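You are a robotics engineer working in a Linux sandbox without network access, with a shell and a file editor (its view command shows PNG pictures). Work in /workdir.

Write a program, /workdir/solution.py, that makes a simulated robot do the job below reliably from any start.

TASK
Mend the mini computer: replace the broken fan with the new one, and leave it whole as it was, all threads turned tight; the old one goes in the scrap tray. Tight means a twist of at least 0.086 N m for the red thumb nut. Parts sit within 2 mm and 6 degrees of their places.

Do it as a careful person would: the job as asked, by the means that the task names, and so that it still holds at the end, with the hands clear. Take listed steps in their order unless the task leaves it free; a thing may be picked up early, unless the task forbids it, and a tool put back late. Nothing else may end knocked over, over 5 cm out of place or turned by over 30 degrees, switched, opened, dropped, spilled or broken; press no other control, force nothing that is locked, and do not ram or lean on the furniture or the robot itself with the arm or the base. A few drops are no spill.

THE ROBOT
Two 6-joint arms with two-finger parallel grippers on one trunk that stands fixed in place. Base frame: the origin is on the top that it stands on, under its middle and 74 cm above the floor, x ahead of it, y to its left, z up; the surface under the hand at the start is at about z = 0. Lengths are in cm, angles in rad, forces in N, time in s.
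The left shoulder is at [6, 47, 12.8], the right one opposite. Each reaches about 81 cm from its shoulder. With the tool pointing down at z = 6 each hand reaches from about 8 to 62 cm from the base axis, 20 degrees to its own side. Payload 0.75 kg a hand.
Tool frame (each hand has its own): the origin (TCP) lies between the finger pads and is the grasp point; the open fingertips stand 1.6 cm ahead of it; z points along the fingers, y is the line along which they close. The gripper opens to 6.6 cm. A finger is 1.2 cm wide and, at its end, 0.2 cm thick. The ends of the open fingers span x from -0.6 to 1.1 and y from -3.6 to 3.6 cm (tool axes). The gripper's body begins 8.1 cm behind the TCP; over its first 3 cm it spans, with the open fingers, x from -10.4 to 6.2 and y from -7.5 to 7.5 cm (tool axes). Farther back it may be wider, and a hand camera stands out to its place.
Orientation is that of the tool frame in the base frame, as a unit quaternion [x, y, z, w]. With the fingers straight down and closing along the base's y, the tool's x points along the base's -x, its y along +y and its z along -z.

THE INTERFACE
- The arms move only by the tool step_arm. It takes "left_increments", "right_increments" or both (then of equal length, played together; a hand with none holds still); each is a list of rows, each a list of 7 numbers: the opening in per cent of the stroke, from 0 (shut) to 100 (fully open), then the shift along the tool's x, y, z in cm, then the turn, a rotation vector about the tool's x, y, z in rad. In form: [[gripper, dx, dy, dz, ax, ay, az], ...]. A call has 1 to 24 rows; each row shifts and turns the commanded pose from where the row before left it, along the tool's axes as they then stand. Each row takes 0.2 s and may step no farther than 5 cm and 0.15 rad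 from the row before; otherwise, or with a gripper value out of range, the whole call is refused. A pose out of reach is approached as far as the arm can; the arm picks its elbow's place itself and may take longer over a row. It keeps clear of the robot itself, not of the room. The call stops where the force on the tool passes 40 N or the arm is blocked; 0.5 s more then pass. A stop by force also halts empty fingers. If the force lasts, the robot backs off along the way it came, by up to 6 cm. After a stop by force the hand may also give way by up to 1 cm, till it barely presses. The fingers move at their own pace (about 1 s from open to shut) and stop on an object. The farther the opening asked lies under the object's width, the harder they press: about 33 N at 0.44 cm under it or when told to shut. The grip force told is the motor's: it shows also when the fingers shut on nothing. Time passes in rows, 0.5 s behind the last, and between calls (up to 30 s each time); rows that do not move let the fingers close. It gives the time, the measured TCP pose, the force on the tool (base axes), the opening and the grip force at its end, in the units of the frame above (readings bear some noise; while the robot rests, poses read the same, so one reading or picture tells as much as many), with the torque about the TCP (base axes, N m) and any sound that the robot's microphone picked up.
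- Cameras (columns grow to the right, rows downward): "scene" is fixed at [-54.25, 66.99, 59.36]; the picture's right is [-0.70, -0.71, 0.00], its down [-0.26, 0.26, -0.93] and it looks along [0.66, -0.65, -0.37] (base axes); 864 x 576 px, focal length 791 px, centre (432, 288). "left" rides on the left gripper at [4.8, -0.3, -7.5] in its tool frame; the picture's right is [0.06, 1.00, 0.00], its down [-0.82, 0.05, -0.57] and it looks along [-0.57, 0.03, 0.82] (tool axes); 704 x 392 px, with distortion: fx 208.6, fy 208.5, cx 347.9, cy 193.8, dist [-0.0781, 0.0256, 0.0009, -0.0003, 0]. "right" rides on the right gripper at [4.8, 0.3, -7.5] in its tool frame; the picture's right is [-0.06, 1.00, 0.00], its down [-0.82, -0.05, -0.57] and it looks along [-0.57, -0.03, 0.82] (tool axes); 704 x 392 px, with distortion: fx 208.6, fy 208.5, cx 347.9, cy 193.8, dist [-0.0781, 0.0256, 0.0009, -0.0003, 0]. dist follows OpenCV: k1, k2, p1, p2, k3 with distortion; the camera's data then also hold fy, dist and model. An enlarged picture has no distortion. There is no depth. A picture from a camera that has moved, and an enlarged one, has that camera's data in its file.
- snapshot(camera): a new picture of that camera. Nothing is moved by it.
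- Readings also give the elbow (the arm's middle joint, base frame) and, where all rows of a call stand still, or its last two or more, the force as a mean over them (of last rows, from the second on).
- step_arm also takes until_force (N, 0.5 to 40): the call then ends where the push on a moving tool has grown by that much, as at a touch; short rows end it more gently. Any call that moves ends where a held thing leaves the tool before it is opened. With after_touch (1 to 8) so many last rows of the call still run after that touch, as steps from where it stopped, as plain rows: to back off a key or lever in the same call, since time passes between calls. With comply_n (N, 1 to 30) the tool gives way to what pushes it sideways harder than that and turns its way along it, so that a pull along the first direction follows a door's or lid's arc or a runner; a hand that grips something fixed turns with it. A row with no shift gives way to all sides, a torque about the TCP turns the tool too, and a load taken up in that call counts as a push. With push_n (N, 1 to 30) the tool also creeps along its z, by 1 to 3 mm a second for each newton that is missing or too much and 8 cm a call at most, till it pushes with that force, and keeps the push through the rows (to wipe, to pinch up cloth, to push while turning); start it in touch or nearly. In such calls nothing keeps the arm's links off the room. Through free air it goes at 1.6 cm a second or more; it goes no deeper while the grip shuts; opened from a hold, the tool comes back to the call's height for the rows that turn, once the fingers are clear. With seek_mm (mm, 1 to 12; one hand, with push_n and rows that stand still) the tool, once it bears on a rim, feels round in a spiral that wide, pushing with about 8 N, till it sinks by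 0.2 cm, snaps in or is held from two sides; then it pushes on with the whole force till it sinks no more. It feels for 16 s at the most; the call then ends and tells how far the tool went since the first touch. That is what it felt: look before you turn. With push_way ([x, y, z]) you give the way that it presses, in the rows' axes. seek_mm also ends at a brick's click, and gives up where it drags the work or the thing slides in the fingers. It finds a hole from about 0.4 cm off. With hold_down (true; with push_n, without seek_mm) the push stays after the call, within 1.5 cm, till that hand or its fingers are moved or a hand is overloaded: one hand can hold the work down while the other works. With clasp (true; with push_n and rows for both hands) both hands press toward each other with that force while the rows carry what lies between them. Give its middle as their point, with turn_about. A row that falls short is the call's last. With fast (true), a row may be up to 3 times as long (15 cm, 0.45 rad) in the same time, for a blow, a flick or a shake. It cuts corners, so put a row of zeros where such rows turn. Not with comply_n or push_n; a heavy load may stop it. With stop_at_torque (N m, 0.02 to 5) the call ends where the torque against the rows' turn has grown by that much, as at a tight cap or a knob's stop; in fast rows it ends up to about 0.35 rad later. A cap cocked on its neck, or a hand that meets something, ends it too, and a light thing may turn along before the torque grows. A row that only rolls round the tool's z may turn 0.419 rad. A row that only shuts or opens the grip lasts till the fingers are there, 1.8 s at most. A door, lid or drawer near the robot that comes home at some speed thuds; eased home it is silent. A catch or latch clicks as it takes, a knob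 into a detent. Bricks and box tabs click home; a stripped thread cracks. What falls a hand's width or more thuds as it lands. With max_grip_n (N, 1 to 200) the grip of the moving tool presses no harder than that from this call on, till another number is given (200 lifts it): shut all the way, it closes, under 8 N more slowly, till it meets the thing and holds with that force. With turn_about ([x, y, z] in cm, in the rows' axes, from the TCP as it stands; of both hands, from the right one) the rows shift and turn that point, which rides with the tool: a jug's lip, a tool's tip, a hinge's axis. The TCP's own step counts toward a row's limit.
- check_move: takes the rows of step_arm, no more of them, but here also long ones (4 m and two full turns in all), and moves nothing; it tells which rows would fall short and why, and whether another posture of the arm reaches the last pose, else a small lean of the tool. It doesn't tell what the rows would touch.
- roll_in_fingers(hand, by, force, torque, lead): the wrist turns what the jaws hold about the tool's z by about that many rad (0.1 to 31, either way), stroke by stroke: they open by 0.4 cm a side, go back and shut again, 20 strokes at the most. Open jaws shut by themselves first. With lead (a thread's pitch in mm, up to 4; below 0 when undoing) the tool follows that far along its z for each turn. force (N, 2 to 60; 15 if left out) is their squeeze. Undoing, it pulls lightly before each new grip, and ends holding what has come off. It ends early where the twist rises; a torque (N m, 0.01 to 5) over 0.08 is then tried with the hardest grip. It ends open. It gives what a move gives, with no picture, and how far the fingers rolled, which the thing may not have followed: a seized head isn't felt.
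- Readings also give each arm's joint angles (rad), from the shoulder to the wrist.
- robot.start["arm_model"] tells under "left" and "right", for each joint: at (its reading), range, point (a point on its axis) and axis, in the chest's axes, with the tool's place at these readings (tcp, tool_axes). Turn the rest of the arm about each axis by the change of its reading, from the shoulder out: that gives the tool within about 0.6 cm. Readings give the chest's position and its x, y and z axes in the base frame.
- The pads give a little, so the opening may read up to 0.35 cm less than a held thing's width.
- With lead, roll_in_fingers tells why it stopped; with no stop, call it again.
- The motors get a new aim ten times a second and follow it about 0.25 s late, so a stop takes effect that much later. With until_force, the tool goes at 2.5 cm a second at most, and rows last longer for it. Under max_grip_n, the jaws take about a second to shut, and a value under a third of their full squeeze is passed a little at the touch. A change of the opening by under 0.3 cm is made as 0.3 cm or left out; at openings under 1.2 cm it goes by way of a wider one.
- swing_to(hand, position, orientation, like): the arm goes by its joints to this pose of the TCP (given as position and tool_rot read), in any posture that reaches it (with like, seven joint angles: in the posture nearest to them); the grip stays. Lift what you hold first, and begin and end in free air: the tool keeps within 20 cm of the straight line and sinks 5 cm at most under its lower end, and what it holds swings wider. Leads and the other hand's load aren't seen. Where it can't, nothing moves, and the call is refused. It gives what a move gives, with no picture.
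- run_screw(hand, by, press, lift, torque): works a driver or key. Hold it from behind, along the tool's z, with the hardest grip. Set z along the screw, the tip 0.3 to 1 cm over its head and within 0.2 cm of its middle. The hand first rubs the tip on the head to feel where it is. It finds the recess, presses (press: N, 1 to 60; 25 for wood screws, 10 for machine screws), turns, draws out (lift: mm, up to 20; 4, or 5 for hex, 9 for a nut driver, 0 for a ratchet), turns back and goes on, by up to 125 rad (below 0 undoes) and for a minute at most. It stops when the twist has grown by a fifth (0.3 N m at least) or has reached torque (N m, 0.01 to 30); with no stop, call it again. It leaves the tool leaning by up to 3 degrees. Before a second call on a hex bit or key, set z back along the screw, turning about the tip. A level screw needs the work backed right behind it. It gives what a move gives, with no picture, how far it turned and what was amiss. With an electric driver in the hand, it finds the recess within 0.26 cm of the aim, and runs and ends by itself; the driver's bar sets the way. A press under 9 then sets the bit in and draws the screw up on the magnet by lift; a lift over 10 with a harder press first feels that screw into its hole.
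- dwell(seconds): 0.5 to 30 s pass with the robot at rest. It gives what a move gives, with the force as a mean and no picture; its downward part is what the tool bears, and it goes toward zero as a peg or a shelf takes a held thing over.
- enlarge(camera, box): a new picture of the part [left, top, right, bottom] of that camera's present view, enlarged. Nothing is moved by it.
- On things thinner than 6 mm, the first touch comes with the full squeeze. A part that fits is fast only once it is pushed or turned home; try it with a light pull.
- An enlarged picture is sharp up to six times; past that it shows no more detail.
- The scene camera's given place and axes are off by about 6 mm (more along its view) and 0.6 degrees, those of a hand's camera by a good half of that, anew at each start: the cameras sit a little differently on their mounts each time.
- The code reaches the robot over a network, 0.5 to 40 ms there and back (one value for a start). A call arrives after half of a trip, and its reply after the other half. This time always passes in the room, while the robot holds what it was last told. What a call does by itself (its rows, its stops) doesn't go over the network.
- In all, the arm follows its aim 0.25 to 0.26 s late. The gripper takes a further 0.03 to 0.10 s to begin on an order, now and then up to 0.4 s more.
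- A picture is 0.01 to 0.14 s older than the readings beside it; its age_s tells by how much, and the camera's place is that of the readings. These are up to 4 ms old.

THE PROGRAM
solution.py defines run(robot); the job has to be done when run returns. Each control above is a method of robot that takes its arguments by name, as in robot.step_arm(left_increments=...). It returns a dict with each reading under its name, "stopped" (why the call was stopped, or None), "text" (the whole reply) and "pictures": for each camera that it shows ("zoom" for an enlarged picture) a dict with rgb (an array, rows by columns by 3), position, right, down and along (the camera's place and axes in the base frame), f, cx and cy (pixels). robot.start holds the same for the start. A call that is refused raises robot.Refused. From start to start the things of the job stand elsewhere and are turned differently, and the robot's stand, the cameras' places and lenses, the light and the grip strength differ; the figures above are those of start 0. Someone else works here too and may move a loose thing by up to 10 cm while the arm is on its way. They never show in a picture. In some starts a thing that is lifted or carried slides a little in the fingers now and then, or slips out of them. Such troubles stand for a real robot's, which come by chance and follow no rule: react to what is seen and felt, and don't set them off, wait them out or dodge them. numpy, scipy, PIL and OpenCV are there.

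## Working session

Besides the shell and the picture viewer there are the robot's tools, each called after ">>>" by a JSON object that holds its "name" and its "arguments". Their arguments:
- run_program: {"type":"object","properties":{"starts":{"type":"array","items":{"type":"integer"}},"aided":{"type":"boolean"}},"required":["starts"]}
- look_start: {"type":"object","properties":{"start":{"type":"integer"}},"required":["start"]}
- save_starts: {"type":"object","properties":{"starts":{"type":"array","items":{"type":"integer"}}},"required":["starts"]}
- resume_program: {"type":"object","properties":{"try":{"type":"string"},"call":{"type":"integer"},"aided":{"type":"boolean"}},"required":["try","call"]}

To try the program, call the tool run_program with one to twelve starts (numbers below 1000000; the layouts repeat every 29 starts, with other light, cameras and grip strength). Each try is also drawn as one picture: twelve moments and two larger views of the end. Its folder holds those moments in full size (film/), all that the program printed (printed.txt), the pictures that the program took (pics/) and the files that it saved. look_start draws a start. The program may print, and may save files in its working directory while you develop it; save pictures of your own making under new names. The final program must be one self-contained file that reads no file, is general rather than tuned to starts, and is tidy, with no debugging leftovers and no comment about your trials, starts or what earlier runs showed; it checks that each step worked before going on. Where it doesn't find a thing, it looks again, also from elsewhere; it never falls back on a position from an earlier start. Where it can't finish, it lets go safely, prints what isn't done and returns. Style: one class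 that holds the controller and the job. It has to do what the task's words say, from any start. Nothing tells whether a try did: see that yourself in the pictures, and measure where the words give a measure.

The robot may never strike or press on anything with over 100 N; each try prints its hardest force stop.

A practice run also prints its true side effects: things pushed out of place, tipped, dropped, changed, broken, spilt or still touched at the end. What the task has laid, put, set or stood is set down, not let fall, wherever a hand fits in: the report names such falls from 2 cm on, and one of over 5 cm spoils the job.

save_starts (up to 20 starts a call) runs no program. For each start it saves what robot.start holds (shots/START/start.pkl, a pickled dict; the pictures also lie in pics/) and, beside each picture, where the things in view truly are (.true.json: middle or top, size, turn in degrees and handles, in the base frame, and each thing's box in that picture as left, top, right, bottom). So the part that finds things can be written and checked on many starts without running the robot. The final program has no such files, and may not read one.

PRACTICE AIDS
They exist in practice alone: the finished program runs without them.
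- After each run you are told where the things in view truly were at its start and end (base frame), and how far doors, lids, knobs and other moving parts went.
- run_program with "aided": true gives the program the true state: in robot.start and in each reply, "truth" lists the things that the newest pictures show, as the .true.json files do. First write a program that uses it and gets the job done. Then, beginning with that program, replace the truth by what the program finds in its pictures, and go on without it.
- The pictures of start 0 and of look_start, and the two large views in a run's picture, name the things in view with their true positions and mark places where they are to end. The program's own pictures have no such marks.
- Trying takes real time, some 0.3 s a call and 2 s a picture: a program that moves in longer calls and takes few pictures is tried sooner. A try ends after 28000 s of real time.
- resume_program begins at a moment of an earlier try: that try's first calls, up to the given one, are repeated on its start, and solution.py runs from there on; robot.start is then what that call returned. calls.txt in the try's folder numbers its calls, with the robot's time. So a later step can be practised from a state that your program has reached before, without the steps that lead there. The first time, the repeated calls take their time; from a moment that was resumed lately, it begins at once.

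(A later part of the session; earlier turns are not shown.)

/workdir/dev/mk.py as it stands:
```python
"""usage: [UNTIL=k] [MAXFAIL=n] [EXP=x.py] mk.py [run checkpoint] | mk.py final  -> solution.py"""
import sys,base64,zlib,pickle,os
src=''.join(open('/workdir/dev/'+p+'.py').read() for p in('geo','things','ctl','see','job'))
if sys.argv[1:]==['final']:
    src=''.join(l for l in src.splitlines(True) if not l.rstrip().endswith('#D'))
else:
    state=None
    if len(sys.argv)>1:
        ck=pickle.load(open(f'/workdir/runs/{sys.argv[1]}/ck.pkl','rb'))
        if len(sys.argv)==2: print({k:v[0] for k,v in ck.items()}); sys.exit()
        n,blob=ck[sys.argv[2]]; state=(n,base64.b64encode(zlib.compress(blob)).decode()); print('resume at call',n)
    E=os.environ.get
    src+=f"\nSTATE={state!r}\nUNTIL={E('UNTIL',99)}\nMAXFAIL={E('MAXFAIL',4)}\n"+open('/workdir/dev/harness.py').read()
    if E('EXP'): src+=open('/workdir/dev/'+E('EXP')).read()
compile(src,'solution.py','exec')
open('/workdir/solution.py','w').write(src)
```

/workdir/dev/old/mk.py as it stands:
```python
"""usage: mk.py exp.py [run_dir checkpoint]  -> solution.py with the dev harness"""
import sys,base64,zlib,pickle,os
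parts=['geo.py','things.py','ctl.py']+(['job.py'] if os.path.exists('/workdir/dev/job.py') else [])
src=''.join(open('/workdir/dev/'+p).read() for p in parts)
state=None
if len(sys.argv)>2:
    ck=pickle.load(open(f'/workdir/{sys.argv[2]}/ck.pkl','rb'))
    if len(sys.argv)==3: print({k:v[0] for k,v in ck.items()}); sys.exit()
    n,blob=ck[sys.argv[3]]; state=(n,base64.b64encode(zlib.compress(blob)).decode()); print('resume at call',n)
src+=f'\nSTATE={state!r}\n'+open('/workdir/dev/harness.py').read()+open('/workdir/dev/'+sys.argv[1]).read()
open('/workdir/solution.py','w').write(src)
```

>>> {"name": "run_program", "arguments": {"starts": [0,5,21,23], "aided": true}}

```text
start 0: the program ran to its end; ended at 584 s after 253 calls; force stops 0; side effects: none; picture: runs/050_start0/film.png
truly, at the start (base frame, cm): mini computer middle [19.9, 2.5, 4.4], turned -38.0 degrees; new fan middle [36.7, -12.6, 0.8], turned 45.0 degrees; dust filter middle [19.9, 2.5, 7.0], turned -38.0 degrees; finger guard middle [19.9, 2.5, 7.5], turned -38.0 degrees; red thumb nut middle [17.0, 2.1, 8.3], turned -38.0 degrees; red thumb nut middle [22.7, 2.8, 8.3], turned -38.0 degrees; broken fan middle [19.9, 2.5, 5.9], turned -38.0 degrees; scrap tray top [31.2, -25.9, 0.4], turned -108.0 degrees; leaflet middle [54.7, -2.5, 13.3], turned -82.0 degrees; scrap tray middle [31.2, -25.9, 1.4], turned -108.0 degrees
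truly, at the end (base frame, cm): mini computer middle [19.9, 2.5, 4.4], turned -38.0 degrees; new fan middle [7.6, 13.5, 0.8], turned 180.0 degrees; dust filter middle [19.9, 2.5, 7.0], turned -38.0 degrees; finger guard middle [19.9, 2.5, 7.5], turned -38.0 degrees; red thumb nut middle [17.0, 2.1, 8.3], turned -38.0 degrees; red thumb nut middle [22.7, 2.8, 8.3], turned -38.0 degrees; broken fan middle [19.9, 2.5, 5.9], turned -38.0 degrees; scrap tray top [31.2, -25.9, 0.4], turned -108.0 degrees; scrap tray middle [31.2, -25.9, 1.4], turned -108.0 degrees
LAID new fan [11.1, -6.6, 0.8] tilt 0 believed [11.5 -7.   0.8] 0
LAID new fan [7.6, 13.5, 0.8] tilt 0 believed [ 8.  14.   0.8] 0
LAID new fan [7.6, 13.2, 2.5] tilt 90 believed [ 8.  14.   2.5] 90
now for real
LAID new fan [7.7, 13.1, 2.5] tilt 90 believed [ 8.  14.   2.5] 90
LAID new fan [8.0, 12.4, 0.8] tilt 0 believed [ 8.  14.   0.7] 0
LAID new fan [7.6, 13.5, 0.8] tilt 0 believed [ 8.  14.   0.8] 0
0 CK end call 253 t 583.7 real 340

start 5: the program ran to its end; ended at 459 s after 210 calls; force stops 0; side effects: none; picture: runs/050_start5/film.png
truly, at the start (base frame, cm): mini computer middle [17.4, -2.6, 4.4], turned -122.0 degrees; new fan middle [19.2, -26.2, 0.8], turned -8.0 degrees; dust filter middle [17.4, -2.6, 7.0], turned -122.0 degrees; finger guard middle [17.4, -2.6, 7.5], turned -122.0 degrees; red thumb nut middle [16.8, 0.2, 8.3], turned -122.0 degrees; red thumb nut middle [18.1, -5.3, 8.3], turned -122.0 degrees; broken fan middle [17.4, -2.6, 5.9], turned -122.0 degrees; scrap tray top [36.2, -15.3, 0.4], turned 13.0 degrees; scrap tray middle [36.2, -15.3, 1.4], turned 13.0 degrees; leaflet middle [57.3, -17.6, 13.3], turned -87.0 degrees
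truly, at the end (base frame, cm): mini computer middle [17.4, -2.6, 4.4], turned -122.0 degrees; new fan middle [9.2, -16.5, 0.8], turned 0.0 degrees; dust filter middle [17.4, -2.6, 7.0], turned -122.0 degrees; finger guard middle [17.4, -2.6, 7.5], turned -122.0 degrees; red thumb nut middle [16.8, 0.2, 8.3], turned -122.0 degrees; red thumb nut middle [18.1, -5.3, 8.3], turned -122.0 degrees; broken fan middle [17.4, -2.6, 5.9], turned -122.0 degrees; scrap tray top [36.2, -15.3, 0.4], turned 13.0 degrees; scrap tray middle [36.2, -15.3, 1.4], turned 13.0 degrees; leaflet middle [57.3, -17.6, 13.3], turned -87.0 degrees
LAID new fan [9.2, -16.4, 0.8] tilt 0 believed [  9.  -17.5   0.8] 0
LAID new fan [8.9, -16.6, 2.5] tilt 90 believed [  9.  -17.5   2.5] 90
LAID new fan [8.5, -15.6, 0.8] tilt 180 believed [  9.  -17.5   0.8] 0
now for real
LAID new fan [8.8, -16.6, 2.5] tilt 90 believed [  9.  -17.5   2.5] 90
LAID new fan [8.5, -15.8, 0.8] tilt 0 believed [  9.  -17.5   0.8] 0
LAID new fan [9.2, -16.5, 0.8] tilt 0 believed [  9.  -17.5   0.8] 0
0 CK end call 210 t 459.1 real 267

start 21: the program ran to its end; ended at 559 s after 229 calls; force stops 0; side effects: none; picture: runs/050_start21/film.png
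truly, at the start (base frame, cm): mini computer middle [20.6, 8.9, 4.4], turned -69.0 degrees; new fan middle [36.0, 6.7, 0.8], turned 86.0 degrees; dust filter middle [20.6, 8.9, 7.0], turned -69.0 degrees; finger guard middle [20.6, 8.9, 7.5], turned -69.0 degrees; red thumb nut middle [18.0, 10.0, 8.3], turned -69.0 degrees; red thumb nut middle [23.2, 7.7, 8.3], turned -69.0 degrees; broken fan middle [20.6, 8.9, 5.9], turned -69.0 degrees; scrap tray top [28.6, -12.4, 0.4], turned 155.0 degrees; scrap tray middle [28.6, -12.4, 1.4], turned 155.0 degrees; leaflet middle [58.7, 16.2, 13.3], turned -85.0 degrees
truly, at the end (base frame, cm): mini computer middle [20.6, 8.9, 4.4], turned -69.0 degrees; new fan middle [8.2, 21.4, 0.8], turned -90.0 degrees; dust filter middle [20.6, 8.9, 7.0], turned -69.0 degrees; finger guard middle [20.6, 8.9, 7.5], turned -69.0 degrees; red thumb nut middle [18.0, 10.0, 8.3], turned -69.0 degrees; red thumb nut middle [23.2, 7.7, 8.3], turned -69.0 degrees; broken fan middle [20.6, 8.9, 5.9], turned -69.0 degrees; scrap tray top [28.6, -12.4, 0.4], turned 155.0 degrees; scrap tray middle [28.6, -12.4, 1.4], turned 155.0 degrees; leaflet middle [58.7, 16.2, 13.3], turned -85.0 degrees
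LAID new fan [8.2, 21.4, 0.8] tilt 0 believed [ 9.  22.   0.8] 0
LAID new fan [8.0, 21.4, 2.5] tilt 90 believed [ 9.  22.   2.5] 90
LAID new fan [8.7, 20.9, 0.8] tilt 180 believed [ 9.  22.   0.8] 0
now for real
LAID new fan [8.1, 21.5, 2.5] tilt 90 believed [ 9.  22.   2.5] 90
LAID new fan [8.7, 20.8, 0.8] tilt 0 believed [ 9.  22.   0.8] 0
LAID new fan [8.2, 21.4, 0.8] tilt 0 believed [ 9.  22.   0.8] 0
0 CK end call 229 t 559.4 real 317

start 23: the program ran to its end; ended at 561 s after 247 calls; force stops 0; side effects: none; picture: runs/050_start23/film.png
truly, at the start (base frame, cm): mini computer middle [14.3, 12.0, 4.4], turned -177.0 degrees; new fan middle [-3.5, -14.4, 0.8], turned -10.0 degrees; dust filter middle [14.3, 12.0, 7.0], turned -177.0 degrees; finger guard middle [14.3, 12.0, 7.5], turned -177.0 degrees; red thumb nut middle [16.2, 14.1, 8.3], turned -177.0 degrees; red thumb nut middle [12.4, 9.9, 8.3], turned -177.0 degrees; broken fan middle [14.3, 12.0, 5.9], turned -177.0 degrees; scrap tray top [20.4, -18.3, 0.4], turned -78.0 degrees; leaflet middle [46.2, -12.6, 13.3], turned -83.0 degrees; scrap tray middle [20.4, -18.3, 1.4], turned -78.0 degrees
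truly, at the end (base frame, cm): mini computer middle [14.3, 12.0, 4.4], turned -177.0 degrees; new fan middle [0.3, 22.5, 0.8], turned -91.0 degrees; dust filter middle [14.3, 12.0, 7.0], turned -177.0 degrees; finger guard middle [14.3, 12.0, 7.5], turned -177.0 degrees; red thumb nut middle [16.2, 14.1, 8.3], turned -177.0 degrees; red thumb nut middle [12.4, 9.9, 8.3], turned -177.0 degrees; broken fan middle [14.3, 12.0, 5.9], turned -177.0 degrees; scrap tray top [20.4, -18.3, 0.4], turned -78.0 degrees; scrap tray middle [20.4, -18.3, 1.4], turned -78.0 degrees; leaflet middle [46.2, -12.6, 13.3], turned -83.0 degrees
LAID new fan [16.5, -2.6, 0.8] tilt 0 believed [16.  -3.   0.8] 0
LAID new fan [0.5, 21.9, 0.8] tilt 0 believed [ 0.  22.5  0.8] 0
LAID new fan [0.7, 22.0, 2.5] tilt 90 believed [-0.  22.5  2.5] 90
now for real
LAID new fan [0.3, 22.1, 2.5] tilt 90 believed [-0.  22.5  2.5] 90
LAID new fan [1.3, 21.5, 0.8] tilt 0 believed [ 0.  22.5  0.8] 0
0 CUT stopped in row 5 (left hand): the held thing left the tool; the commanded pose is now the measured one []
0 Traceback RuntimeError('the left arm stopped: stopped in row 5 (left hand): the held thing left the tool; the commanded pose is now the measured one')
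0 CK end call 247 t 560.9 real 320
```

```bash
cd /workdir && tail -48 runs/050_start23/log.txt | cut -c1-170; tail -8 runs/050_start23/calls.txt | cut -c1-200
```

```text
  settle 2 [ 0.7  0.4  0.6 -0.   0.2 -0.1]
  shut 4.88 32.7 [10.5 -0.3 18.4]
  lay [ 0.  22.5] [40.  0. 50.] 0.38
  settle 1 [-2.  -1.7 -0.3  0.3 -0.2 -0.1]
  down [-2.5 -3.  -0.5  0.7 -0.5 -0.1] 13.15
  grip tilt 0.0 hold 0.0 tool 0.0 5.0 2.02 -0.48
 loose 45 0.96 [-11.7   3.9  -0.3   0.3   0.4  -0.3]
  marks [1.0, 0.19, 0.2, 0.14, 0.16]
  grip tilt 0.0 hold 0.0 tool 0.0 5.0 2.01 -0.49
 loose 46 0.92 [ 0.3 -0.5  0.5  0.1  0.4  0. ]
  settle 2 [-0.6 -2.   1.2  0.1  0.2  0.2]
 loose 47 0.88 [ 0.2  0.1 -0.1  0.1  0.  -0.1]
  settle 1 [ 0.1 -0.7  0.6  0.2  0.  -0.2]
  shut 4.92 33.0 [-12.4   0.7  19.4]
 load 48 0.85 [ 0.1 -0.   0.3 -0.2 -0.   0.1]
  lay [ 0.  22.5] [0. 0. 0.] 2.44
 load 49 0.84 [-0.4  0.1 -0.9  0.1  2.2  0.1]
CUT stopped in row 5 (left hand): the held thing left the tool; the commanded pose is now the measured one []
Traceback RuntimeError('the left arm stopped: stopped in row 5 (left hand): the held thing left the tool; the commanded pose is now the measured one')
  Traceback (most recent call last):
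  File "solution.py", line 1774, in run
    try: exp(m)
         ~~~^^^
  File "solution.py", line 1796, in exp
    m.attempt(lambda:m.fetch(m.worker,m.new_fan),[]); m.set_down(m.worker); m.withdraw()
                                                      ~~~~~~~~~~^^^^^^^^^^
  File "solution.py", line 1264, in set_down
    self.lay(arm, [spot @ level(0, 0, 0, yaw) for yaw in TWELFTHS])
    ~~~~~~~~^^^^^^^^^^^^^^^^^^^^^^^^^^^^^^^^^^^^^^^^^^^^^^^^^^^^^^^
  File "solution.py", line 1781, in lay
    th=arm.held; _lay(m,arm,*a,**k); m.look(arm)
                 ~~~~^^^^^^^^^^^^^^
  File "solution.py", line 1248, in lay
    self.settle(arm, level(0, 0, 1.2) @ goal, 0.3, 0.3)
    ~~~~~~~~~~~^^^^^^^^^^^^^^^^^^^^^^^^^^^^^^^^^^^^^^^^
  File "solution.py", line 715, in settle
    self.shake(arm, self.aim_for(arm, goal))
    ~~~~~~~~~~^^^^^^^^^^^^^^^^^^^^^^^^^^^^^^
  File "solution.py", line 707, in shake
    self.play(arm, [start + (end - start) * min(1, (k + 1) / 6) + DITHER * size * (-1) ** k * (1 - k / rows)
    ~~~~~~~~~^^^^^^^^^^^^^^^^^^^^^^^^^^^^^^^^^^^^^^^^^^^^^^^^^^^^^^^^^^^^^^^^^^^^^^^^^^^^^^^^^^^^^^^^^^^^^^^
                    for k in range(rows)] + [end] * 3)
                    ^^^^^^^^^^^^^^^^^^^^^^^^^^^^^^^^^^
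  File "solution.py", line 660, in play
    raise RuntimeError(f"the {arm.hand} arm stopped: {self.now['stopped'] or 'out of reach'}")
RuntimeError: the left arm stopped: stopped in row 5 (left hand): the held thing left the tool; the commanded pose is now the measured one

CK end call 247 t 560.9 real 320
240 547.7 s step_arm
241 547.7 s enlarge
242 550.6 s step_arm
243 554.9 s step_arm
244 557.4 s step_arm
245 557.4 s enlarge
246 559.0 s step_arm
247 560.9 s step_arm
```

```bash
cd /workdir && mkdir -p dev/old/v48 && cp dev/{geo,things,ctl,see,job}.py dev/old/v48/; MAXFAIL=24 EXP=z7.py python3 dev/mk.py; df -h /workdir | tail -1
```

```text
/dev/vda        252G   11G   71G  14% /
```

>>> {"name": "run_program", "arguments": {"starts": [0,2,3,4,5,6,12,14,19,21,22,23], "aided": true}}

```text
start 0: the program ran to its end; ended at 2753 s after 1268 calls; force stops 1, the hardest at 44 N; side effects: none; picture: runs/051_start0/film.png
truly, at the start (base frame, cm): mini computer middle [19.9, 2.5, 4.4], turned -38.0 degrees; new fan middle [36.7, -12.6, 0.8], turned 45.0 degrees; dust filter middle [19.9, 2.5, 7.0], turned -38.0 degrees; finger guard middle [19.9, 2.5, 7.5], turned -38.0 degrees; red thumb nut middle [17.0, 2.1, 8.3], turned -38.0 degrees; red thumb nut middle [22.7, 2.8, 8.3], turned -38.0 degrees; broken fan middle [19.9, 2.5, 5.9], turned -38.0 degrees; scrap tray top [31.2, -25.9, 0.4], turned -108.0 degrees; leaflet middle [54.7, -2.5, 13.3], turned -82.0 degrees; scrap tray middle [31.2, -25.9, 1.4], turned -108.0 degrees
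truly, at the end (base frame, cm): mini computer middle [19.8, 2.5, 4.4], turned -38.0 degrees; new fan middle [19.8, 2.5, 5.9], turned -38.0 degrees; dust filter middle [19.8, 2.5, 7.0], turned -38.0 degrees; finger guard middle [19.9, 2.5, 7.5], turned 142.0 degrees; red thumb nut middle [17.0, 2.2, 8.3], turned -71.0 degrees; red thumb nut middle [22.6, 2.9, 8.3], turned 64.0 degrees; broken fan middle [31.6, -25.8, 1.2], turned -18.0 degrees; scrap tray top [31.2, -25.9, 0.4], turned -108.0 degrees; scrap tray middle [31.2, -25.9, 1.4], turned -108.0 degrees
4 Trouble: the dust filter binds on the other stud
6 Trouble: the new fan is not where it was
7 Trouble: the dust filter binds on the other stud
7 Trouble: the dust filter is not home
9 Thumb nut tightened to about 0.18 N m.
10 Trouble: the thumb nut is not where it was
10 CUT stopped in row 7 (left hand): the force on the tool passed its limit at 44 N (the readings are from after the stop); the commanded pose is now the measured one []
10 Trouble: the left arm stopped: stopped in row 7 (left hand): the force on the tool passed its limit at 44 N (the readings are from after the stop); the commanded pose is now the measured one
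10 Thumb nut tightened to about 0.18 N m.
11 The computer is mended.
11 CK end call 1268 t 2753.2 real 2909

start 2: the program ran to its end; ended at 3265 s after 1453 calls; force stops 0; side effects: none; picture: runs/051_start2/film.png
truly, at the start (base frame, cm): mini computer middle [24.4, 7.1, 4.4], turned -38.0 degrees; new fan middle [21.4, -11.2, 0.8], turned 104.0 degrees; dust filter middle [24.4, 7.1, 7.0], turned -38.0 degrees; finger guard middle [24.4, 7.1, 7.5], turned -38.0 degrees; red thumb nut middle [21.6, 6.7, 8.3], turned -38.0 degrees; red thumb nut middle [27.2, 7.4, 8.3], turned -38.0 degrees; broken fan middle [24.4, 7.1, 5.9], turned -38.0 degrees; scrap tray top [33.1, -24.4, 0.4], turned -73.0 degrees; leaflet middle [57.1, 2.2, 13.3], turned -83.0 degrees; scrap tray middle [33.1, -24.4, 1.4], turned -73.0 degrees
truly, at the end (base frame, cm): mini computer middle [24.4, 7.1, 4.4], turned -38.0 degrees; new fan middle [24.4, 7.1, 5.9], turned -38.0 degrees; dust filter middle [24.4, 7.1, 7.0], turned 142.0 degrees; finger guard middle [24.3, 7.1, 7.5], turned 142.0 degrees; red thumb nut middle [21.5, 6.8, 8.3], turned -107.0 degrees; red thumb nut middle [27.2, 7.4, 8.3], turned -62.0 degrees; broken fan middle [34.2, -23.9, 1.2], turned -73.0 degrees; scrap tray top [33.1, -24.4, 0.4], turned -73.0 degrees; scrap tray middle [33.1, -24.4, 1.4], turned -73.0 degrees
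7 Trouble: the dust filter is not where it was
7 Trouble: the dust filter binds on the other stud
8 Trouble: the finger guard is not to be seen in the fingers
9 Trouble: a thumb nut does not get tight
9 Thumb nut tightened to about 0.19 N m.
10 Thumb nut tightened to about 0.19 N m.
11 The computer is mended.
11 CK end call 1453 t 3265.4 real 3158

start 3: the program ran to its end; ended at 2766 s after 1245 calls; force stops 0; side effects: none; picture: runs/051_start3/film.png
truly, at the start (base frame, cm): mini computer middle [20.2, 8.7, 4.4], turned -21.0 degrees; new fan middle [15.9, -4.9, 0.8], turned 10.0 degrees; dust filter middle [20.2, 8.7, 7.0], turned -21.0 degrees; finger guard middle [20.2, 8.7, 7.5], turned -21.0 degrees; red thumb nut middle [17.6, 7.6, 8.3], turned -21.0 degrees; red thumb nut middle [22.8, 9.8, 8.3], turned -21.0 degrees; broken fan middle [20.2, 8.7, 5.9], turned -21.0 degrees; scrap tray top [37.8, -17.6, 0.4], turned -7.0 degrees; leaflet middle [49.6, 15.5, 13.3], turned -84.0 degrees; scrap tray middle [37.8, -17.6, 1.4], turned -7.0 degrees
truly, at the end (base frame, cm): mini computer middle [19.8, 9.2, 4.4], turned -25.0 degrees; new fan middle [19.8, 9.2, 5.9], turned -26.0 degrees; dust filter middle [19.8, 9.2, 7.0], turned 155.0 degrees; finger guard middle [19.9, 9.1, 7.5], turned -25.0 degrees; red thumb nut middle [17.2, 8.3, 8.3], turned -127.0 degrees; red thumb nut middle [22.5, 10.2, 8.3], turned -25.0 degrees; broken fan middle [38.3, -17.6, 1.2], turned 173.0 degrees; scrap tray top [37.8, -17.6, 0.4], turned -7.0 degrees; scrap tray middle [37.8, -17.6, 1.4], turned -7.0 degrees; leaflet middle [49.6, 15.5, 13.3], turned -84.0 degrees
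4 Trouble: the dust filter has tipped in the fingers
7 Trouble: the dust filter binds on the other stud
9 CUT stopped in row 14 (left hand): the held thing left the tool; the commanded pose is now the measured one []
9 Trouble: the left arm stopped: stopped in row 14 (left hand): the held thing left the tool; the commanded pose is now the measured one
9 Thumb nut tightened to about 0.17 N m.
10 Thumb nut tightened to about 0.17 N m.
11 The computer is mended.
11 CK end call 1245 t 2765.6 real 2965

start 4: the program ran to its end; ended at 2019 s after 928 calls; force stops 0; side effects: none; picture: runs/051_start4/film.png
truly, at the start (base frame, cm): mini computer middle [33.2, 4.8, 4.4], turned -96.0 degrees; new fan middle [10.4, -16.8, 0.8], turned -59.0 degrees; dust filter middle [33.2, 4.8, 7.0], turned -96.0 degrees; finger guard middle [33.2, 4.8, 7.5], turned -96.0 degrees; red thumb nut middle [31.5, 7.0, 8.3], turned -96.0 degrees; red thumb nut middle [35.0, 2.6, 8.3], turned -96.0 degrees; broken fan middle [33.2, 4.8, 5.9], turned -96.0 degrees; scrap tray top [16.4, -0.9, 0.4], turned 23.0 degrees; leaflet middle [54.2, 10.1, 13.3], turned -84.0 degrees; scrap tray middle [16.4, -0.9, 1.4], turned 23.0 degrees
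truly, at the end (base frame, cm): mini computer middle [33.2, 4.8, 4.4], turned -96.0 degrees; new fan middle [10.4, -16.8, 0.8], turned -59.0 degrees; dust filter middle [28.5, 8.1, 6.7], turned -86.0 degrees; finger guard middle [19.1, 25.2, 0.3], turned -60.0 degrees; red thumb nut middle [19.0, 15.6, 0.6], turned -140.0 degrees; red thumb nut middle [9.4, 16.6, 0.6], turned -170.0 degrees; broken fan middle [33.2, 4.8, 6.0], turned -96.0 degrees; scrap tray top [16.4, -0.9, 0.4], turned 23.0 degrees
4 Trouble: the dust filter is not where it was
4 Trouble: the dust filter is not where it was
4 Trouble: the dust filter is not where it was
4 Trouble: the dust filter is not where it was
4 Trouble: the dust filter is not where it was
4 Trouble: the dust filter is not where it was
4 Trouble: the dust filter is not where it was
4 Trouble: the dust filter is not where it was
4 Trouble: the dust filter is not where it was
4 Not done: take off the filter; scrap the broken fan; fit the new fan; fit the filter; fit the guard; screw on the first nut; screw on the second nut; withdraw the hands
4 CK end call 928 t 2019.5 real 2753

start 5: the program ran to its end; ended at 3058 s after 1327 calls; force stops 0; side effects: none; picture: runs/051_start5/film.png
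truly, at the start (base frame, cm): mini computer middle [17.4, -2.6, 4.4], turned -122.0 degrees; new fan middle [19.2, -26.2, 0.8], turned -8.0 degrees; dust filter middle [17.4, -2.6, 7.0], turned -122.0 degrees; finger guard middle [17.4, -2.6, 7.5], turned -122.0 degrees; red thumb nut middle [16.8, 0.2, 8.3], turned -122.0 degrees; red thumb nut middle [18.1, -5.3, 8.3], turned -122.0 degrees; broken fan middle [17.4, -2.6, 5.9], turned -122.0 degrees; scrap tray top [36.2, -15.3, 0.4], turned 13.0 degrees; scrap tray middle [36.2, -15.3, 1.4], turned 13.0 degrees; leaflet middle [57.3, -17.6, 13.3], turned -87.0 degrees
truly, at the end (base frame, cm): mini computer middle [17.4, -2.6, 4.4], turned -122.0 degrees; new fan middle [17.4, -2.6, 5.9], turned -122.0 degrees; dust filter middle [17.4, -2.6, 7.0], turned -122.0 degrees; finger guard middle [17.5, -2.6, 7.5], turned -122.0 degrees; red thumb nut middle [16.8, 0.2, 8.3], turned 10.0 degrees; red thumb nut middle [18.1, -5.3, 8.3], turned 164.0 degrees; broken fan middle [36.2, -15.1, 1.2], turned 103.0 degrees; scrap tray top [35.7, -15.7, 0.4], turned 13.0 degrees; scrap tray middle [35.7, -15.7, 1.4], turned 13.0 degrees; leaflet middle [57.3, -17.6, 13.3], turned -87.0 degrees
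6 CUT stopped in row 8 (right hand): the held thing left the tool; the commanded pose is now the measured one []
6 Trouble: the right arm stopped: stopped in row 8 (right hand): the held thing left the tool; the commanded pose is now the measured one
9 Thumb nut tightened to about 0.22 N m.
10 Trouble: a thumb nut does not get tight
10 Thumb nut tightened to about 0.17 N m.
11 The computer is mended.
11 CK end call 1327 t 3057.8 real 3059

start 6: the program ran to its end; ended at 2364 s after 1043 calls; force stops 0; side effects: none; picture: runs/051_start6/film.png
truly, at the start (base frame, cm): mini computer middle [34.5, -0.6, 4.4], turned -98.0 degrees; new fan middle [14.4, -1.6, 0.8], turned 46.0 degrees; dust filter middle [34.5, -0.6, 7.0], turned -98.0 degrees; finger guard middle [34.5, -0.6, 7.5], turned -98.0 degrees; red thumb nut middle [32.8, 1.6, 8.3], turned -98.0 degrees; red thumb nut middle [36.3, -2.9, 8.3], turned -98.0 degrees; broken fan middle [34.5, -0.6, 5.9], turned -98.0 degrees; scrap tray top [34.8, -19.6, 0.4], turned -54.0 degrees; scrap tray middle [34.8, -19.6, 1.4], turned -54.0 degrees; leaflet middle [58.3, 7.4, 13.3], turned -81.0 degrees
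truly, at the end (base frame, cm): mini computer middle [34.2, -0.9, 4.4], turned -96.0 degrees; new fan middle [34.2, -0.9, 5.9], turned -96.0 degrees; dust filter middle [34.2, -0.9, 7.0], turned -96.0 degrees; finger guard middle [34.1, -0.9, 7.5], turned -96.0 degrees; red thumb nut middle [32.4, 1.3, 8.3], turned 123.0 degrees; red thumb nut middle [36.0, -3.1, 8.3], turned -125.0 degrees; broken fan middle [35.1, -18.7, 1.2], turned 36.0 degrees; scrap tray top [34.8, -19.7, 0.4], turned -54.0 degrees; scrap tray middle [34.8, -19.7, 1.4], turned -54.0 degrees
9 Thumb nut tightened to about 0.20 N m.
10 Trouble: the thumb nut is not where it was
10 Thumb nut tightened to about 0.18 N m.
11 The computer is mended.
11 CK end call 1043 t 2364.2 real 2563

start 12: the program ran to its end; ended at 3285 s after 1585 calls; force stops 0; side effects: none; picture: runs/051_start12/film.png
truly, at the start (base frame, cm): mini computer middle [20.4, 10.5, 4.4], turned -138.0 degrees; new fan middle [29.3, -13.4, 0.8], turned -34.0 degrees; dust filter middle [20.4, 10.5, 7.0], turned -138.0 degrees; finger guard middle [20.4, 10.5, 7.5], turned -138.0 degrees; red thumb nut middle [20.5, 13.3, 8.3], turned -138.0 degrees; red thumb nut middle [20.2, 7.7, 8.3], turned -138.0 degrees; broken fan middle [20.4, 10.5, 5.9], turned -138.0 degrees; scrap tray top [15.4, -16.9, 0.4], turned -91.0 degrees; leaflet middle [47.8, -7.6, 13.3], turned -97.0 degrees; scrap tray middle [15.4, -16.9, 1.4], turned -91.0 degrees
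truly, at the end (base frame, cm): mini computer middle [20.4, 10.5, 4.4], turned -140.0 degrees; new fan middle [20.4, 10.5, 5.9], turned -140.0 degrees; dust filter middle [20.4, 10.5, 7.0], turned -141.0 degrees; finger guard middle [20.4, 10.6, 7.5], turned -50.0 degrees; red thumb nut middle [20.6, 13.3, 8.3], turned -53.0 degrees; red thumb nut middle [20.2, 7.7, 8.3], turned 156.0 degrees; broken fan middle [15.4, -16.8, 1.2], turned 88.0 degrees; scrap tray top [15.4, -16.9, 0.4], turned -91.0 degrees; scrap tray middle [15.4, -16.9, 1.4], turned -91.0 degrees; leaflet middle [47.8, -7.6, 13.3], turned -97.0 degrees
9 Trouble: a thumb nut does not get tight
9 Thumb nut tightened to about 0.17 N m.
10 Trouble: a thumb nut does not get tight
10 Thumb nut tightened to about 0.20 N m.
11 The computer is mended.
11 CK end call 1585 t 3285.3 real 3267

start 14: the program ran to its end; ended at 2125 s after 1024 calls; force stops 0; side effects: none; picture: runs/051_start14/film.png
truly, at the start (base frame, cm): mini computer middle [16.6, 7.1, 4.4], turned -137.0 degrees; new fan middle [37.5, 0.1, 0.8], turned 103.0 degrees; dust filter middle [16.6, 7.1, 7.0], turned -137.0 degrees; finger guard middle [16.6, 7.1, 7.5], turned -137.0 degrees; red thumb nut middle [16.7, 9.9, 8.3], turned -137.0 degrees; red thumb nut middle [16.5, 4.3, 8.3], turned -137.0 degrees; broken fan middle [16.6, 7.1, 5.9], turned -137.0 degrees; scrap tray top [24.9, -16.2, 0.4], turned 144.0 degrees; scrap tray middle [24.9, -16.2, 1.4], turned 144.0 degrees; leaflet middle [56.4, 5.4, 13.3], turned -103.0 degrees
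truly, at the end (base frame, cm): mini computer middle [16.5, 7.2, 4.4], turned -138.0 degrees; new fan middle [16.5, 7.2, 5.9], turned -138.0 degrees; dust filter middle [16.4, 7.2, 7.0], turned -139.0 degrees; finger guard middle [16.5, 7.2, 7.5], turned -139.0 degrees; red thumb nut middle [16.6, 10.0, 8.3], turned 151.0 degrees; red thumb nut middle [16.3, 4.3, 8.3], turned -90.0 degrees; broken fan middle [25.7, -15.2, 1.2], turned 143.0 degrees; scrap tray top [24.9, -16.2, 0.4], turned 144.0 degrees; scrap tray middle [24.9, -16.2, 1.4], turned 144.0 degrees
9 Thumb nut tightened to about 0.15 N m.
10 Trouble: the thumb nut is not where it was
10 Thumb nut tightened to about 0.18 N m.
11 The computer is mended.
11 CK end call 1024 t 2124.8 real 2452

start 19: the program ran to its end; ended at 2766 s after 1180 calls; force stops 0; side effects: none; picture: runs/051_start19/film.png
truly, at the start (base frame, cm): mini computer middle [27.0, 1.7, 4.4], turned -106.0 degrees; new fan middle [6.0, -8.6, 0.8], turned -65.0 degrees; dust filter middle [27.0, 1.7, 7.0], turned -106.0 degrees; finger guard middle [27.0, 1.7, 7.5], turned -106.0 degrees; red thumb nut middle [25.6, 4.2, 8.3], turned -106.0 degrees; red thumb nut middle [28.4, -0.8, 8.3], turned -106.0 degrees; broken fan middle [27.0, 1.7, 5.9], turned -106.0 degrees; scrap tray top [25.6, -28.2, 0.4], turned -94.0 degrees; leaflet middle [51.1, 5.7, 13.3], turned -77.0 degrees; scrap tray middle [25.6, -28.2, 1.4], turned -94.0 degrees
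truly, at the end (base frame, cm): mini computer middle [27.0, 1.7, 4.4], turned -106.0 degrees; new fan middle [27.0, 1.7, 5.9], turned -106.0 degrees; dust filter middle [27.0, 1.7, 7.0], turned -107.0 degrees; finger guard middle [27.0, 1.7, 7.5], turned -107.0 degrees; red thumb nut middle [25.6, 4.2, 8.3], turned 147.0 degrees; red thumb nut middle [28.3, -0.8, 8.3], turned -18.0 degrees; broken fan middle [26.0, -27.9, 1.2], turned -5.0 degrees; scrap tray top [25.6, -28.2, 0.4], turned -94.0 degrees; scrap tray middle [25.6, -28.2, 1.4], turned -94.0 degrees
2 CUT stopped in row 11 (left hand): the held thing left the tool; the commanded pose is now the measured one []
2 Trouble: the left arm stopped: stopped in row 11 (left hand): the held thing left the tool; the commanded pose is now the measured one
7 CUT stopped in row 5 (left hand): the held thing left the tool; the commanded pose is now the measured one []
7 Trouble: the left arm stopped: stopped in row 5 (left hand): the held thing left the tool; the commanded pose is now the measured one
9 Thumb nut tightened to about 0.19 N m.
10 Thumb nut tightened to about 0.18 N m.
11 The computer is mended.
11 CK end call 1180 t 2765.9 real 2798

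start 21: the program ran to its end; ended at 2850 s after 1281 calls; force stops 0; side effects: none; picture: runs/051_start21/film.png
truly, at the start (base frame, cm): mini computer middle [20.6, 8.9, 4.4], turned -69.0 degrees; new fan middle [36.0, 6.7, 0.8], turned 86.0 degrees; dust filter middle [20.6, 8.9, 7.0], turned -69.0 degrees; finger guard middle [20.6, 8.9, 7.5], turned -69.0 degrees; red thumb nut middle [18.0, 10.0, 8.3], turned -69.0 degrees; red thumb nut middle [23.2, 7.7, 8.3], turned -69.0 degrees; broken fan middle [20.6, 8.9, 5.9], turned -69.0 degrees; scrap tray top [28.6, -12.4, 0.4], turned 155.0 degrees; scrap tray middle [28.6, -12.4, 1.4], turned 155.0 degrees; leaflet middle [58.7, 16.2, 13.3], turned -85.0 degrees
truly, at the end (base frame, cm): mini computer middle [20.6, 8.9, 4.4], turned -69.0 degrees; new fan middle [20.7, 8.9, 5.9], turned -70.0 degrees; dust filter middle [20.6, 8.9, 7.0], turned 21.0 degrees; finger guard middle [20.7, 9.0, 7.5], turned -69.0 degrees; red thumb nut middle [18.1, 10.1, 8.3], turned -111.0 degrees; red thumb nut middle [23.2, 7.8, 8.3], turned -95.0 degrees; broken fan middle [29.2, -11.4, 1.2], turned 155.0 degrees; scrap tray top [28.6, -12.4, 0.4], turned 155.0 degrees; scrap tray middle [28.6, -12.4, 1.4], turned 155.0 degrees; leaflet middle [58.7, 16.2, 13.3], turned -85.0 degrees
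5 CUT stopped in row 7 (left hand): the held thing left the tool; the commanded pose is now the measured one []
5 Trouble: the left arm stopped: stopped in row 7 (left hand): the held thing left the tool; the commanded pose is now the measured one
5 Trouble: the broken fan binds on the other stud
6 Trouble: the fingers missed the new fan
9 Thumb nut tightened to about 0.19 N m.
10 Thumb nut tightened to about 0.18 N m.
11 The computer is mended.
11 CK end call 1281 t 2849.7 real 3048

start 22: the program ran to its end; ended at 2610 s after 1225 calls; force stops 0; side effects: none; picture: runs/051_start22/film.png
truly, at the start (base frame, cm): mini computer middle [16.2, 8.6, 4.4], turned -122.0 degrees; new fan middle [14.0, -13.8, 0.8], turned -22.0 degrees; dust filter middle [16.2, 8.6, 7.0], turned -122.0 degrees; finger guard middle [16.2, 8.6, 7.5], turned -122.0 degrees; red thumb nut middle [15.6, 11.3, 8.3], turned -122.0 degrees; red thumb nut middle [16.9, 5.8, 8.3], turned -122.0 degrees; broken fan middle [16.2, 8.6, 5.9], turned -122.0 degrees; scrap tray top [22.2, -30.0, 0.4], turned -96.0 degrees; leaflet middle [43.7, 0.3, 13.3], turned -81.0 degrees; scrap tray middle [22.2, -30.0, 1.4], turned -96.0 degrees
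truly, at the end (base frame, cm): mini computer middle [16.5, 8.7, 4.4], turned -124.0 degrees; new fan middle [16.4, 8.6, 5.9], turned -124.0 degrees; dust filter middle [16.4, 8.6, 7.0], turned -125.0 degrees; finger guard middle [16.5, 8.6, 7.5], turned -124.0 degrees; red thumb nut middle [17.0, 5.9, 8.3], turned 20.0 degrees; red thumb nut middle [15.9, 11.4, 8.3], turned 173.0 degrees; broken fan middle [22.5, -29.6, 1.2], turned -96.0 degrees; scrap tray top [22.2, -30.0, 0.4], turned -96.0 degrees; scrap tray middle [22.2, -30.0, 1.4], turned -96.0 degrees
9 Trouble: the thumb nut is not where it was
9 Trouble: the left hand does not get to its place
9 Trouble: the left hand does not get to its place
9 Trouble: the thumb nut is not where it was
9 Thumb nut tightened to about 0.17 N m.
10 Trouble: the thumb nut is not where it was
10 Thumb nut tightened to about 0.16 N m.
11 The computer is mended.
11 CK end call 1225 t 2609.8 real 2840

start 23: the program ran to its end; ended at 2298 s after 938 calls; force stops 0; side effects: none; picture: runs/051_start23/film.png
truly, at the start (base frame, cm): mini computer middle [14.3, 12.0, 4.4], turned -177.0 degrees; new fan middle [-3.5, -14.4, 0.8], turned -10.0 degrees; dust filter middle [14.3, 12.0, 7.0], turned -177.0 degrees; finger guard middle [14.3, 12.0, 7.5], turned -177.0 degrees; red thumb nut middle [16.2, 14.1, 8.3], turned -177.0 degrees; red thumb nut middle [12.4, 9.9, 8.3], turned -177.0 degrees; broken fan middle [14.3, 12.0, 5.9], turned -177.0 degrees; scrap tray top [20.4, -18.3, 0.4], turned -78.0 degrees; leaflet middle [46.2, -12.6, 13.3], turned -83.0 degrees; scrap tray middle [20.4, -18.3, 1.4], turned -78.0 degrees
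truly, at the end (base frame, cm): mini computer middle [15.1, 12.0, 4.4], turned -175.0 degrees; new fan middle [15.1, 12.1, 6.0], turned -175.0 degrees; dust filter middle [15.1, 12.0, 7.0], turned 96.0 degrees; finger guard middle [1.6, 15.7, 0.3], turned -148.0 degrees; red thumb nut middle [0.2, 21.7, 0.6], turned 132.0 degrees; red thumb nut middle [19.9, 25.1, 0.6], turned -173.0 degrees; broken fan middle [20.6, -18.1, 1.2], turned -78.0 degrees; scrap tray top [20.4, -18.3, 0.4], turned -78.0 degrees; scrap tray middle [20.4, -18.3, 1.4], turned -78.0 degrees; leaflet middle [46.2, -12.6, 13.3], turned -83.0 degrees
7 Trouble: the dust filter binds on the other stud
8 Trouble: the left hand does not get to its place
8 CUT None ["left hand out of reach, approached as far as the arm can: row 1 (row 1: the arm would meet the robot's body; short by 0.1 cm and 0.122 rad)"]
8 Trouble: the left arm stopped: out of reach
8 Trouble: the left hand does not get to its place
8 CUT None ["left hand out of reach, approached as far as the arm can: row 3 (row 3: the arm would meet the robot's body; short by 0.4 cm and 0.017 rad)"]
8 Trouble: the left arm stopped: out of reach
8 CUT None ["left hand out of reach, approached as far as the arm can: row 8 (row 8: the arm would meet the robot's body; short by 0.9 cm and 0.0 rad)"]
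8 Trouble: the left arm stopped: out of reach
8 CUT None ["left hand out of reach, approached as far as the arm can: row 6 (row 6: the arm would meet the robot's body; short by 0.1 cm and 0.07 rad)"]
8 Trouble: the left arm stopped: out of reach
8 Trouble: the left hand does not get to its place
8 CUT stopped in row 10 (left hand): the held thing left the tool; the commanded pose is now the measured one []
8 Trouble: the left arm stopped: stopped in row 10 (left hand): the held thing left the tool; the commanded pose is now the measured one
8 CUT stopped in row 5 (left hand): the held thing left the tool; the commanded pose is now the measured one []
8 Trouble: the left arm stopped: stopped in row 5 (left hand): the held thing left the tool; the commanded pose is now the measured one
8 Not done: fit the guard; screw on the first nut; screw on the second nut; withdraw the hands
8 CK end call 938 t 2298.1 real 2356
```

```bash
cd /workdir; grep -n -A42 "DROPPED dust" runs/051_start4/log.txt | cut -c1-175 | sed 's/np.float64//; s/array//' | head -75
```

```text
239:DROPPED dust filter [-2.8 -5.2  6.7] [28.5, 8.1, 6.7] tilt 90 z [4.2, 9.2]
240-Trouble: forced drop of dust filter
241-FAIL at call 297 travel:1801 < lay:1243 < set_down:1264 < take_off:1577 < attempt:1683
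242-CK f1 call 297 t 706.8 real 991
243-  scan left 105 dust filter 1 [57.864 13.2    0.   ] 0.47 [57.347 13.291  0.986] 0.7
244-  scan left 106 dust filter 1 [55.092 13.596  0.   ] 0.0
245-  scan left 107 dust filter 1 [30.408  9.636  3.97 ] 0.0
246-  scan left 108 dust filter 1 [29.748  7.128  3.97 ] 0.0
247-  leaning 109 0.42 [28.63   7.313  8.023] 50.4
248-  scan left 111 dust filter 1 [-2.856 -5.676  0.   ] 0.0
249-  scan left 112 dust filter 1 [-4.836 -5.808  0.   ] 0.49 [-4.484 -5.729  0.505] 0.6
250-  scan left 113 dust filter 1 [29.22   8.448  3.97 ] 0.0
251-  scan left 114 dust filter 1 [29.088  5.28   3.97 ] 0.0
252-  scan left 115 dust filter 1 [30.276 10.164  3.97 ] 0.0
253-  scan left 116 dust filter 1 [31.2    6.072  6.7  ] 0.0
254-  leaning 117 0.49 [29.166  8.532  4.958] 47.2
255-  scan left 119 dust filter 1 [59.448 14.784  0.   ] 0.5 [59.648 14.912 -0.067] 1.2
256-  scan left 120 dust filter 1 [56.544 15.048  0.   ] 0.0
257-  scan left 121 dust filter 1 [30.012  6.996  3.97 ] 0.0
258-  scan left 122 dust filter 1 [31.068 10.032  3.97 ] 0.0
259-  leaning 123 0.46 [28.549  6.227  8.269] 57.9
260-  scan scene 125 dust filter 1 [33.18  23.892  0.   ] 0.0
261-  scan scene 126 dust filter 1 [34.104 26.796  0.   ] 0.39 [33.657 25.608  0.656] 0.4
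262-  scan scene 127 dust filter 1 [32.388 19.14   0.   ] 0.0
263-  scan scene 128 dust filter 1 [30.144  9.636  3.97 ] 0.0
264-  scan scene 129 dust filter 1 [29.22   6.996  3.97 ] 0.0
265-  scan scene 130 dust filter 1 [30.936 12.804  3.97 ] 0.0
266-  scan left 132 dust filter 1 [29.352  7.26   3.97 ] 0.0
267-  scan left 133 dust filter 1 [28.956  5.28   3.97 ] 0.0
268-  scan left 134 dust filter 1 [27.768  8.58   3.97 ] 0.0
269-  scan left 135 dust filter 1 [31.068  5.412  6.7  ] 0.0
270-  leaning 136 0.68 [27.85   7.706  5.842] 60.2
271-  scan right 138 dust filter 1 [32.256 14.256  0.   ] 0.0
272-  scan right 139 dust filter 1 [33.312 15.972  0.   ] 0.0
273-  scan right 140 dust filter 1 [30.408 10.428  3.97 ] 0.0
274-  scan right 141 dust filter 1 [31.992 12.012  3.97 ] 0.0
275-  scan right 142 dust filter 1 [28.296  9.108  3.97 ] 0.0
276-  scan left 144 dust filter 1 [29.88   7.524  3.97 ] 0.44 [29.078  7.586  3.757] 1.0
277-  scan left 145 dust filter 1 [29.748  9.504  3.97 ] 0.0
278-  scan left 146 dust filter 1 [33.972  9.9    3.97 ] 0.0
279-  scan left 147 dust filter 1 [31.86   6.072  6.7  ] 0.0
280-  scan left 148 dust filter 1 [30.54   4.488  6.7  ] 0.0
281-  leaning 149 0.61 [28.959  7.401  4.807] 26.1
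```

```bash
cd /workdir && sed -n '/===== 8/,$p' runs/051_start23/log.txt | grep -v "scan \|^CK\|settle [0-9]" | cut -c1-165 | sed 's/np.float64//; s/array//' | head -90
```

```text
===== 8 fit the guard
  grip tilt 0.0 hold 0.0 tool 0.0 5.0 1.76 -0.58
 loose 260 0.99 [ 2.8 -2.1 -0.1 -0.4  0.  -0.2]
  grip tilt 0.0 hold 0.0 tool 0.0 5.0 1.82 -0.58
 loose 261 0.85 [-0.2  0.5  0.7 -0.4  0.1  0. ]
 loose 262 0.74 [ 0.2  0.2  0.4  0.1 -0.1 -0. ]
  shut 4.88 33.3 [-13.    1.1  17.5]
 load 263 0.67 [-0.1 -1.1  0.  -0.5 -0.1  0.4]
Trouble: forced drop of finger guard
FAIL at call 754 travel:1801 < put_on:1444 < fit_plate:1603 < attempt:1683
  grip tilt 0.0 hold 0.0 tool 0.0 5.0 -5.06 -0.14
 loose 266 0.98 [ 0.1 -0.2  0.6 -0.1  0.2  0.1]
  grip tilt 0.0 hold 0.0 tool 0.0 5.0 -5.01 -0.14
 loose 267 0.83 [-0.1  0.6  0.8 -0.   0.3  0.1]
  settle failed 4 [ 6.  -5.9  3.3  0.2  0.8  0.4]
Trouble: the left hand does not get to its place
FAIL at call 769 settle:725 < pick_up:1230 < fetch:1276 < fit_plate:1602 < attempt:1683
  grip tilt 0.3 hold 0.0 tool 0.0 5.0 -4.92 -0.64
 loose 268 0.99 [ 0.4  0.2 -0.9 -0.   0.  -0.1]
  grip tilt 0.0 hold 0.0 tool 0.0 5.0 -5.07 -0.64
CUT None ["left hand out of reach, approached as far as the arm can: row 1 (row 1: the arm would meet the robot's body; short by 0.1 cm and 0.122 rad)"]
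Trouble: the left arm stopped: out of reach
FAIL at call 782 play:660 < move:690 < cross:794 < travel:782 < travel:1802 < go_for:1221 < pick_up:1228 < fetch:1276 < fit_plate:1602 < attempt:1683
  grip tilt 0.0 hold 17.0 tool 17.0 5.0 -2.82 -0.53
 loose 269 0.91 [ 0.1 -0.3 -0.3  0.2 -0.2  0.2]
  grip tilt 0.0 hold 17.0 tool 17.0 5.0 -2.84 -0.53
 loose 270 0.69 [ 0.   0.4  0.9  0.3 -0.3  0.1]
 loose 271 0.67 [-0.1  0.3  0.2  0.1  0.1  0. ]
  settle failed 4 [-6.5  2.7 -3.1 -0.9 -0.5  1. ]
Trouble: the left hand does not get to its place
FAIL at call 804 settle:725 < pick_up:1232 < fetch:1276 < fit_plate:1602 < attempt:1683
  grip tilt 0.4 hold 0.0 tool 0.0 5.0 -7.3 -0.54
 loose 272 0.99 [ 0.5 -1.3 -0.5 -0.5  0.2 -0.2]
  grip tilt 0.0 hold 0.0 tool 0.0 5.0 -5.07 -0.14
 loose 273 0.86 [-0.9  0.8  0.4  0.   0.2 -0. ]
 loose 274 0.75 [-0.1  0.1 -0.   0.  -0.   0.1]
CUT None ["left hand out of reach, approached as far as the arm can: row 3 (row 3: the arm would meet the robot's body; short by 0.4 cm and 0.017 rad)"]
Trouble: the left arm stopped: out of reach
FAIL at call 826 play:660 < shake:707 < settle:715 < pick_up:1232 < fetch:1276 < fit_plate:1602 < attempt:1683
  grip tilt 0.2 hold 0.0 tool 0.0 5.0 -7.26 -0.53
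 loose 275 0.99 [ 1.1 -1.4 -0.4 -0.2 -0.1 -0.1]
  grip tilt 0.0 hold 0.0 tool 0.0 5.0 -7.64 -0.53
CUT None ["left hand out of reach, approached as far as the arm can: row 8 (row 8: the arm would meet the robot's body; short by 0.9 cm and 0.0 rad)"]
Trouble: the left arm stopped: out of reach
FAIL at call 837 play:660 < move:690 < cross:796 < travel:782 < travel:1802 < go_for:1221 < pick_up:1228 < fetch:1276 < fit_plate:1602 < attempt:1683
  grip tilt 0.0 hold 0.0 tool 0.0 5.0 -4.61 -0.64
CUT None ["left hand out of reach, approached as far as the arm can: row 6 (row 6: the arm would meet the robot's body; short by 0.1 cm and 0.07 rad)"]
Trouble: the left arm stopped: out of reach
FAIL at call 844 play:660 < move:690 < cross:794 < travel:782 < travel:1802 < go_for:1221 < pick_up:1225 < fetch:1276 < fit_plate:1602 < attempt:1683
  grip tilt 0.0 hold 17.0 tool 17.0 5.0 -3.97 -0.61
 loose 276 1.0 [-0.2 -0.4 -0.3 -0.1 -0.2  0.2]
  grip tilt 0.0 hold 17.0 tool 17.0 5.0 -3.83 -0.61
 loose 277 0.88 [-0.3  0.9  0.9 -0.1 -0.1 -0. ]
 loose 278 0.82 [-0.2  0.3 -0.  -0.2 -0.2 -0. ]
  settle failed 4 [ 8.4 -4.5 -6.   1.2  0.9  1.2]
Trouble: the left hand does not get to its place
FAIL at call 868 settle:725 < pick_up:1232 < fetch:1276 < fit_plate:1602 < attempt:1683
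  grip tilt 0.4 hold 17.0 tool 17.0 5.0 -2.96 -0.54
 loose 279 0.99 [ 0.5  0.3 -1.3  0.5  0.1  0. ]
  grip tilt 0.0 hold 17.0 tool 17.0 5.0 -2.89 -0.53
 loose 280 0.77 [-0.1  0.5  0.6  0.2 -0.2  0.1]
 loose 281 0.71 [-0.1 -0.1  0.4  0.1 -0.1  0. ]
  shut 4.88 32.2 [ 6.1 -0.5 17.3]
 load 282 0.71 [ 0.  -1.4  0.6  0.  -0.2 -0.3]
  lay [ 0. 16.] [ 0.  0. 17.] 1.08
CUT stopped in row 10 (left hand): the held thing left the tool; the commanded pose is now the measured one []
Trouble: the left arm stopped: stopped in row 10 (left hand): the held thing left the tool; the commanded pose is now the measured one
FAIL at call 912 play:660 < move:690 < cross:796 < travel:782 < travel:1802 < lay:1243 < set_down:1264 < fetch:1278 < fit_plate:1602 < attempt:1683
  grip tilt 0.0 hold 0.0 tool 0.0 5.0 -2.52 -0.22
 loose 285 1.0 [-0.1  0.1 -0.1 -0.2  0.1 -0. ]
  grip tilt 0.0 hold 0.0 tool 0.0 5.0 -2.5 -0.22
 loose 286 0.87 [ 0.1 -0.3  0.7 -0.2  0.1  0.1]
 loose 287 0.77 [ 0.2  0.2  0.1  0.  -0.  -0. ]
  shut 4.92 32.2 [-13.1  -0.5  18. ]
CUT stopped in row 5 (left hand): the held thing left the tool; the commanded pose is now the measured one []
Trouble: the left arm stopped: stopped in row 5 (left hand): the held thing left the tool; the commanded pose is now the measured one
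FAIL at call 933 play:660 < move:690 < rise:776 < pick_up:1235 < fetch:1276 < fit_plate:1602 < attempt:1683
Not done: fit the guard; screw on the first nut; screw on the second nut; withdraw the hands
```

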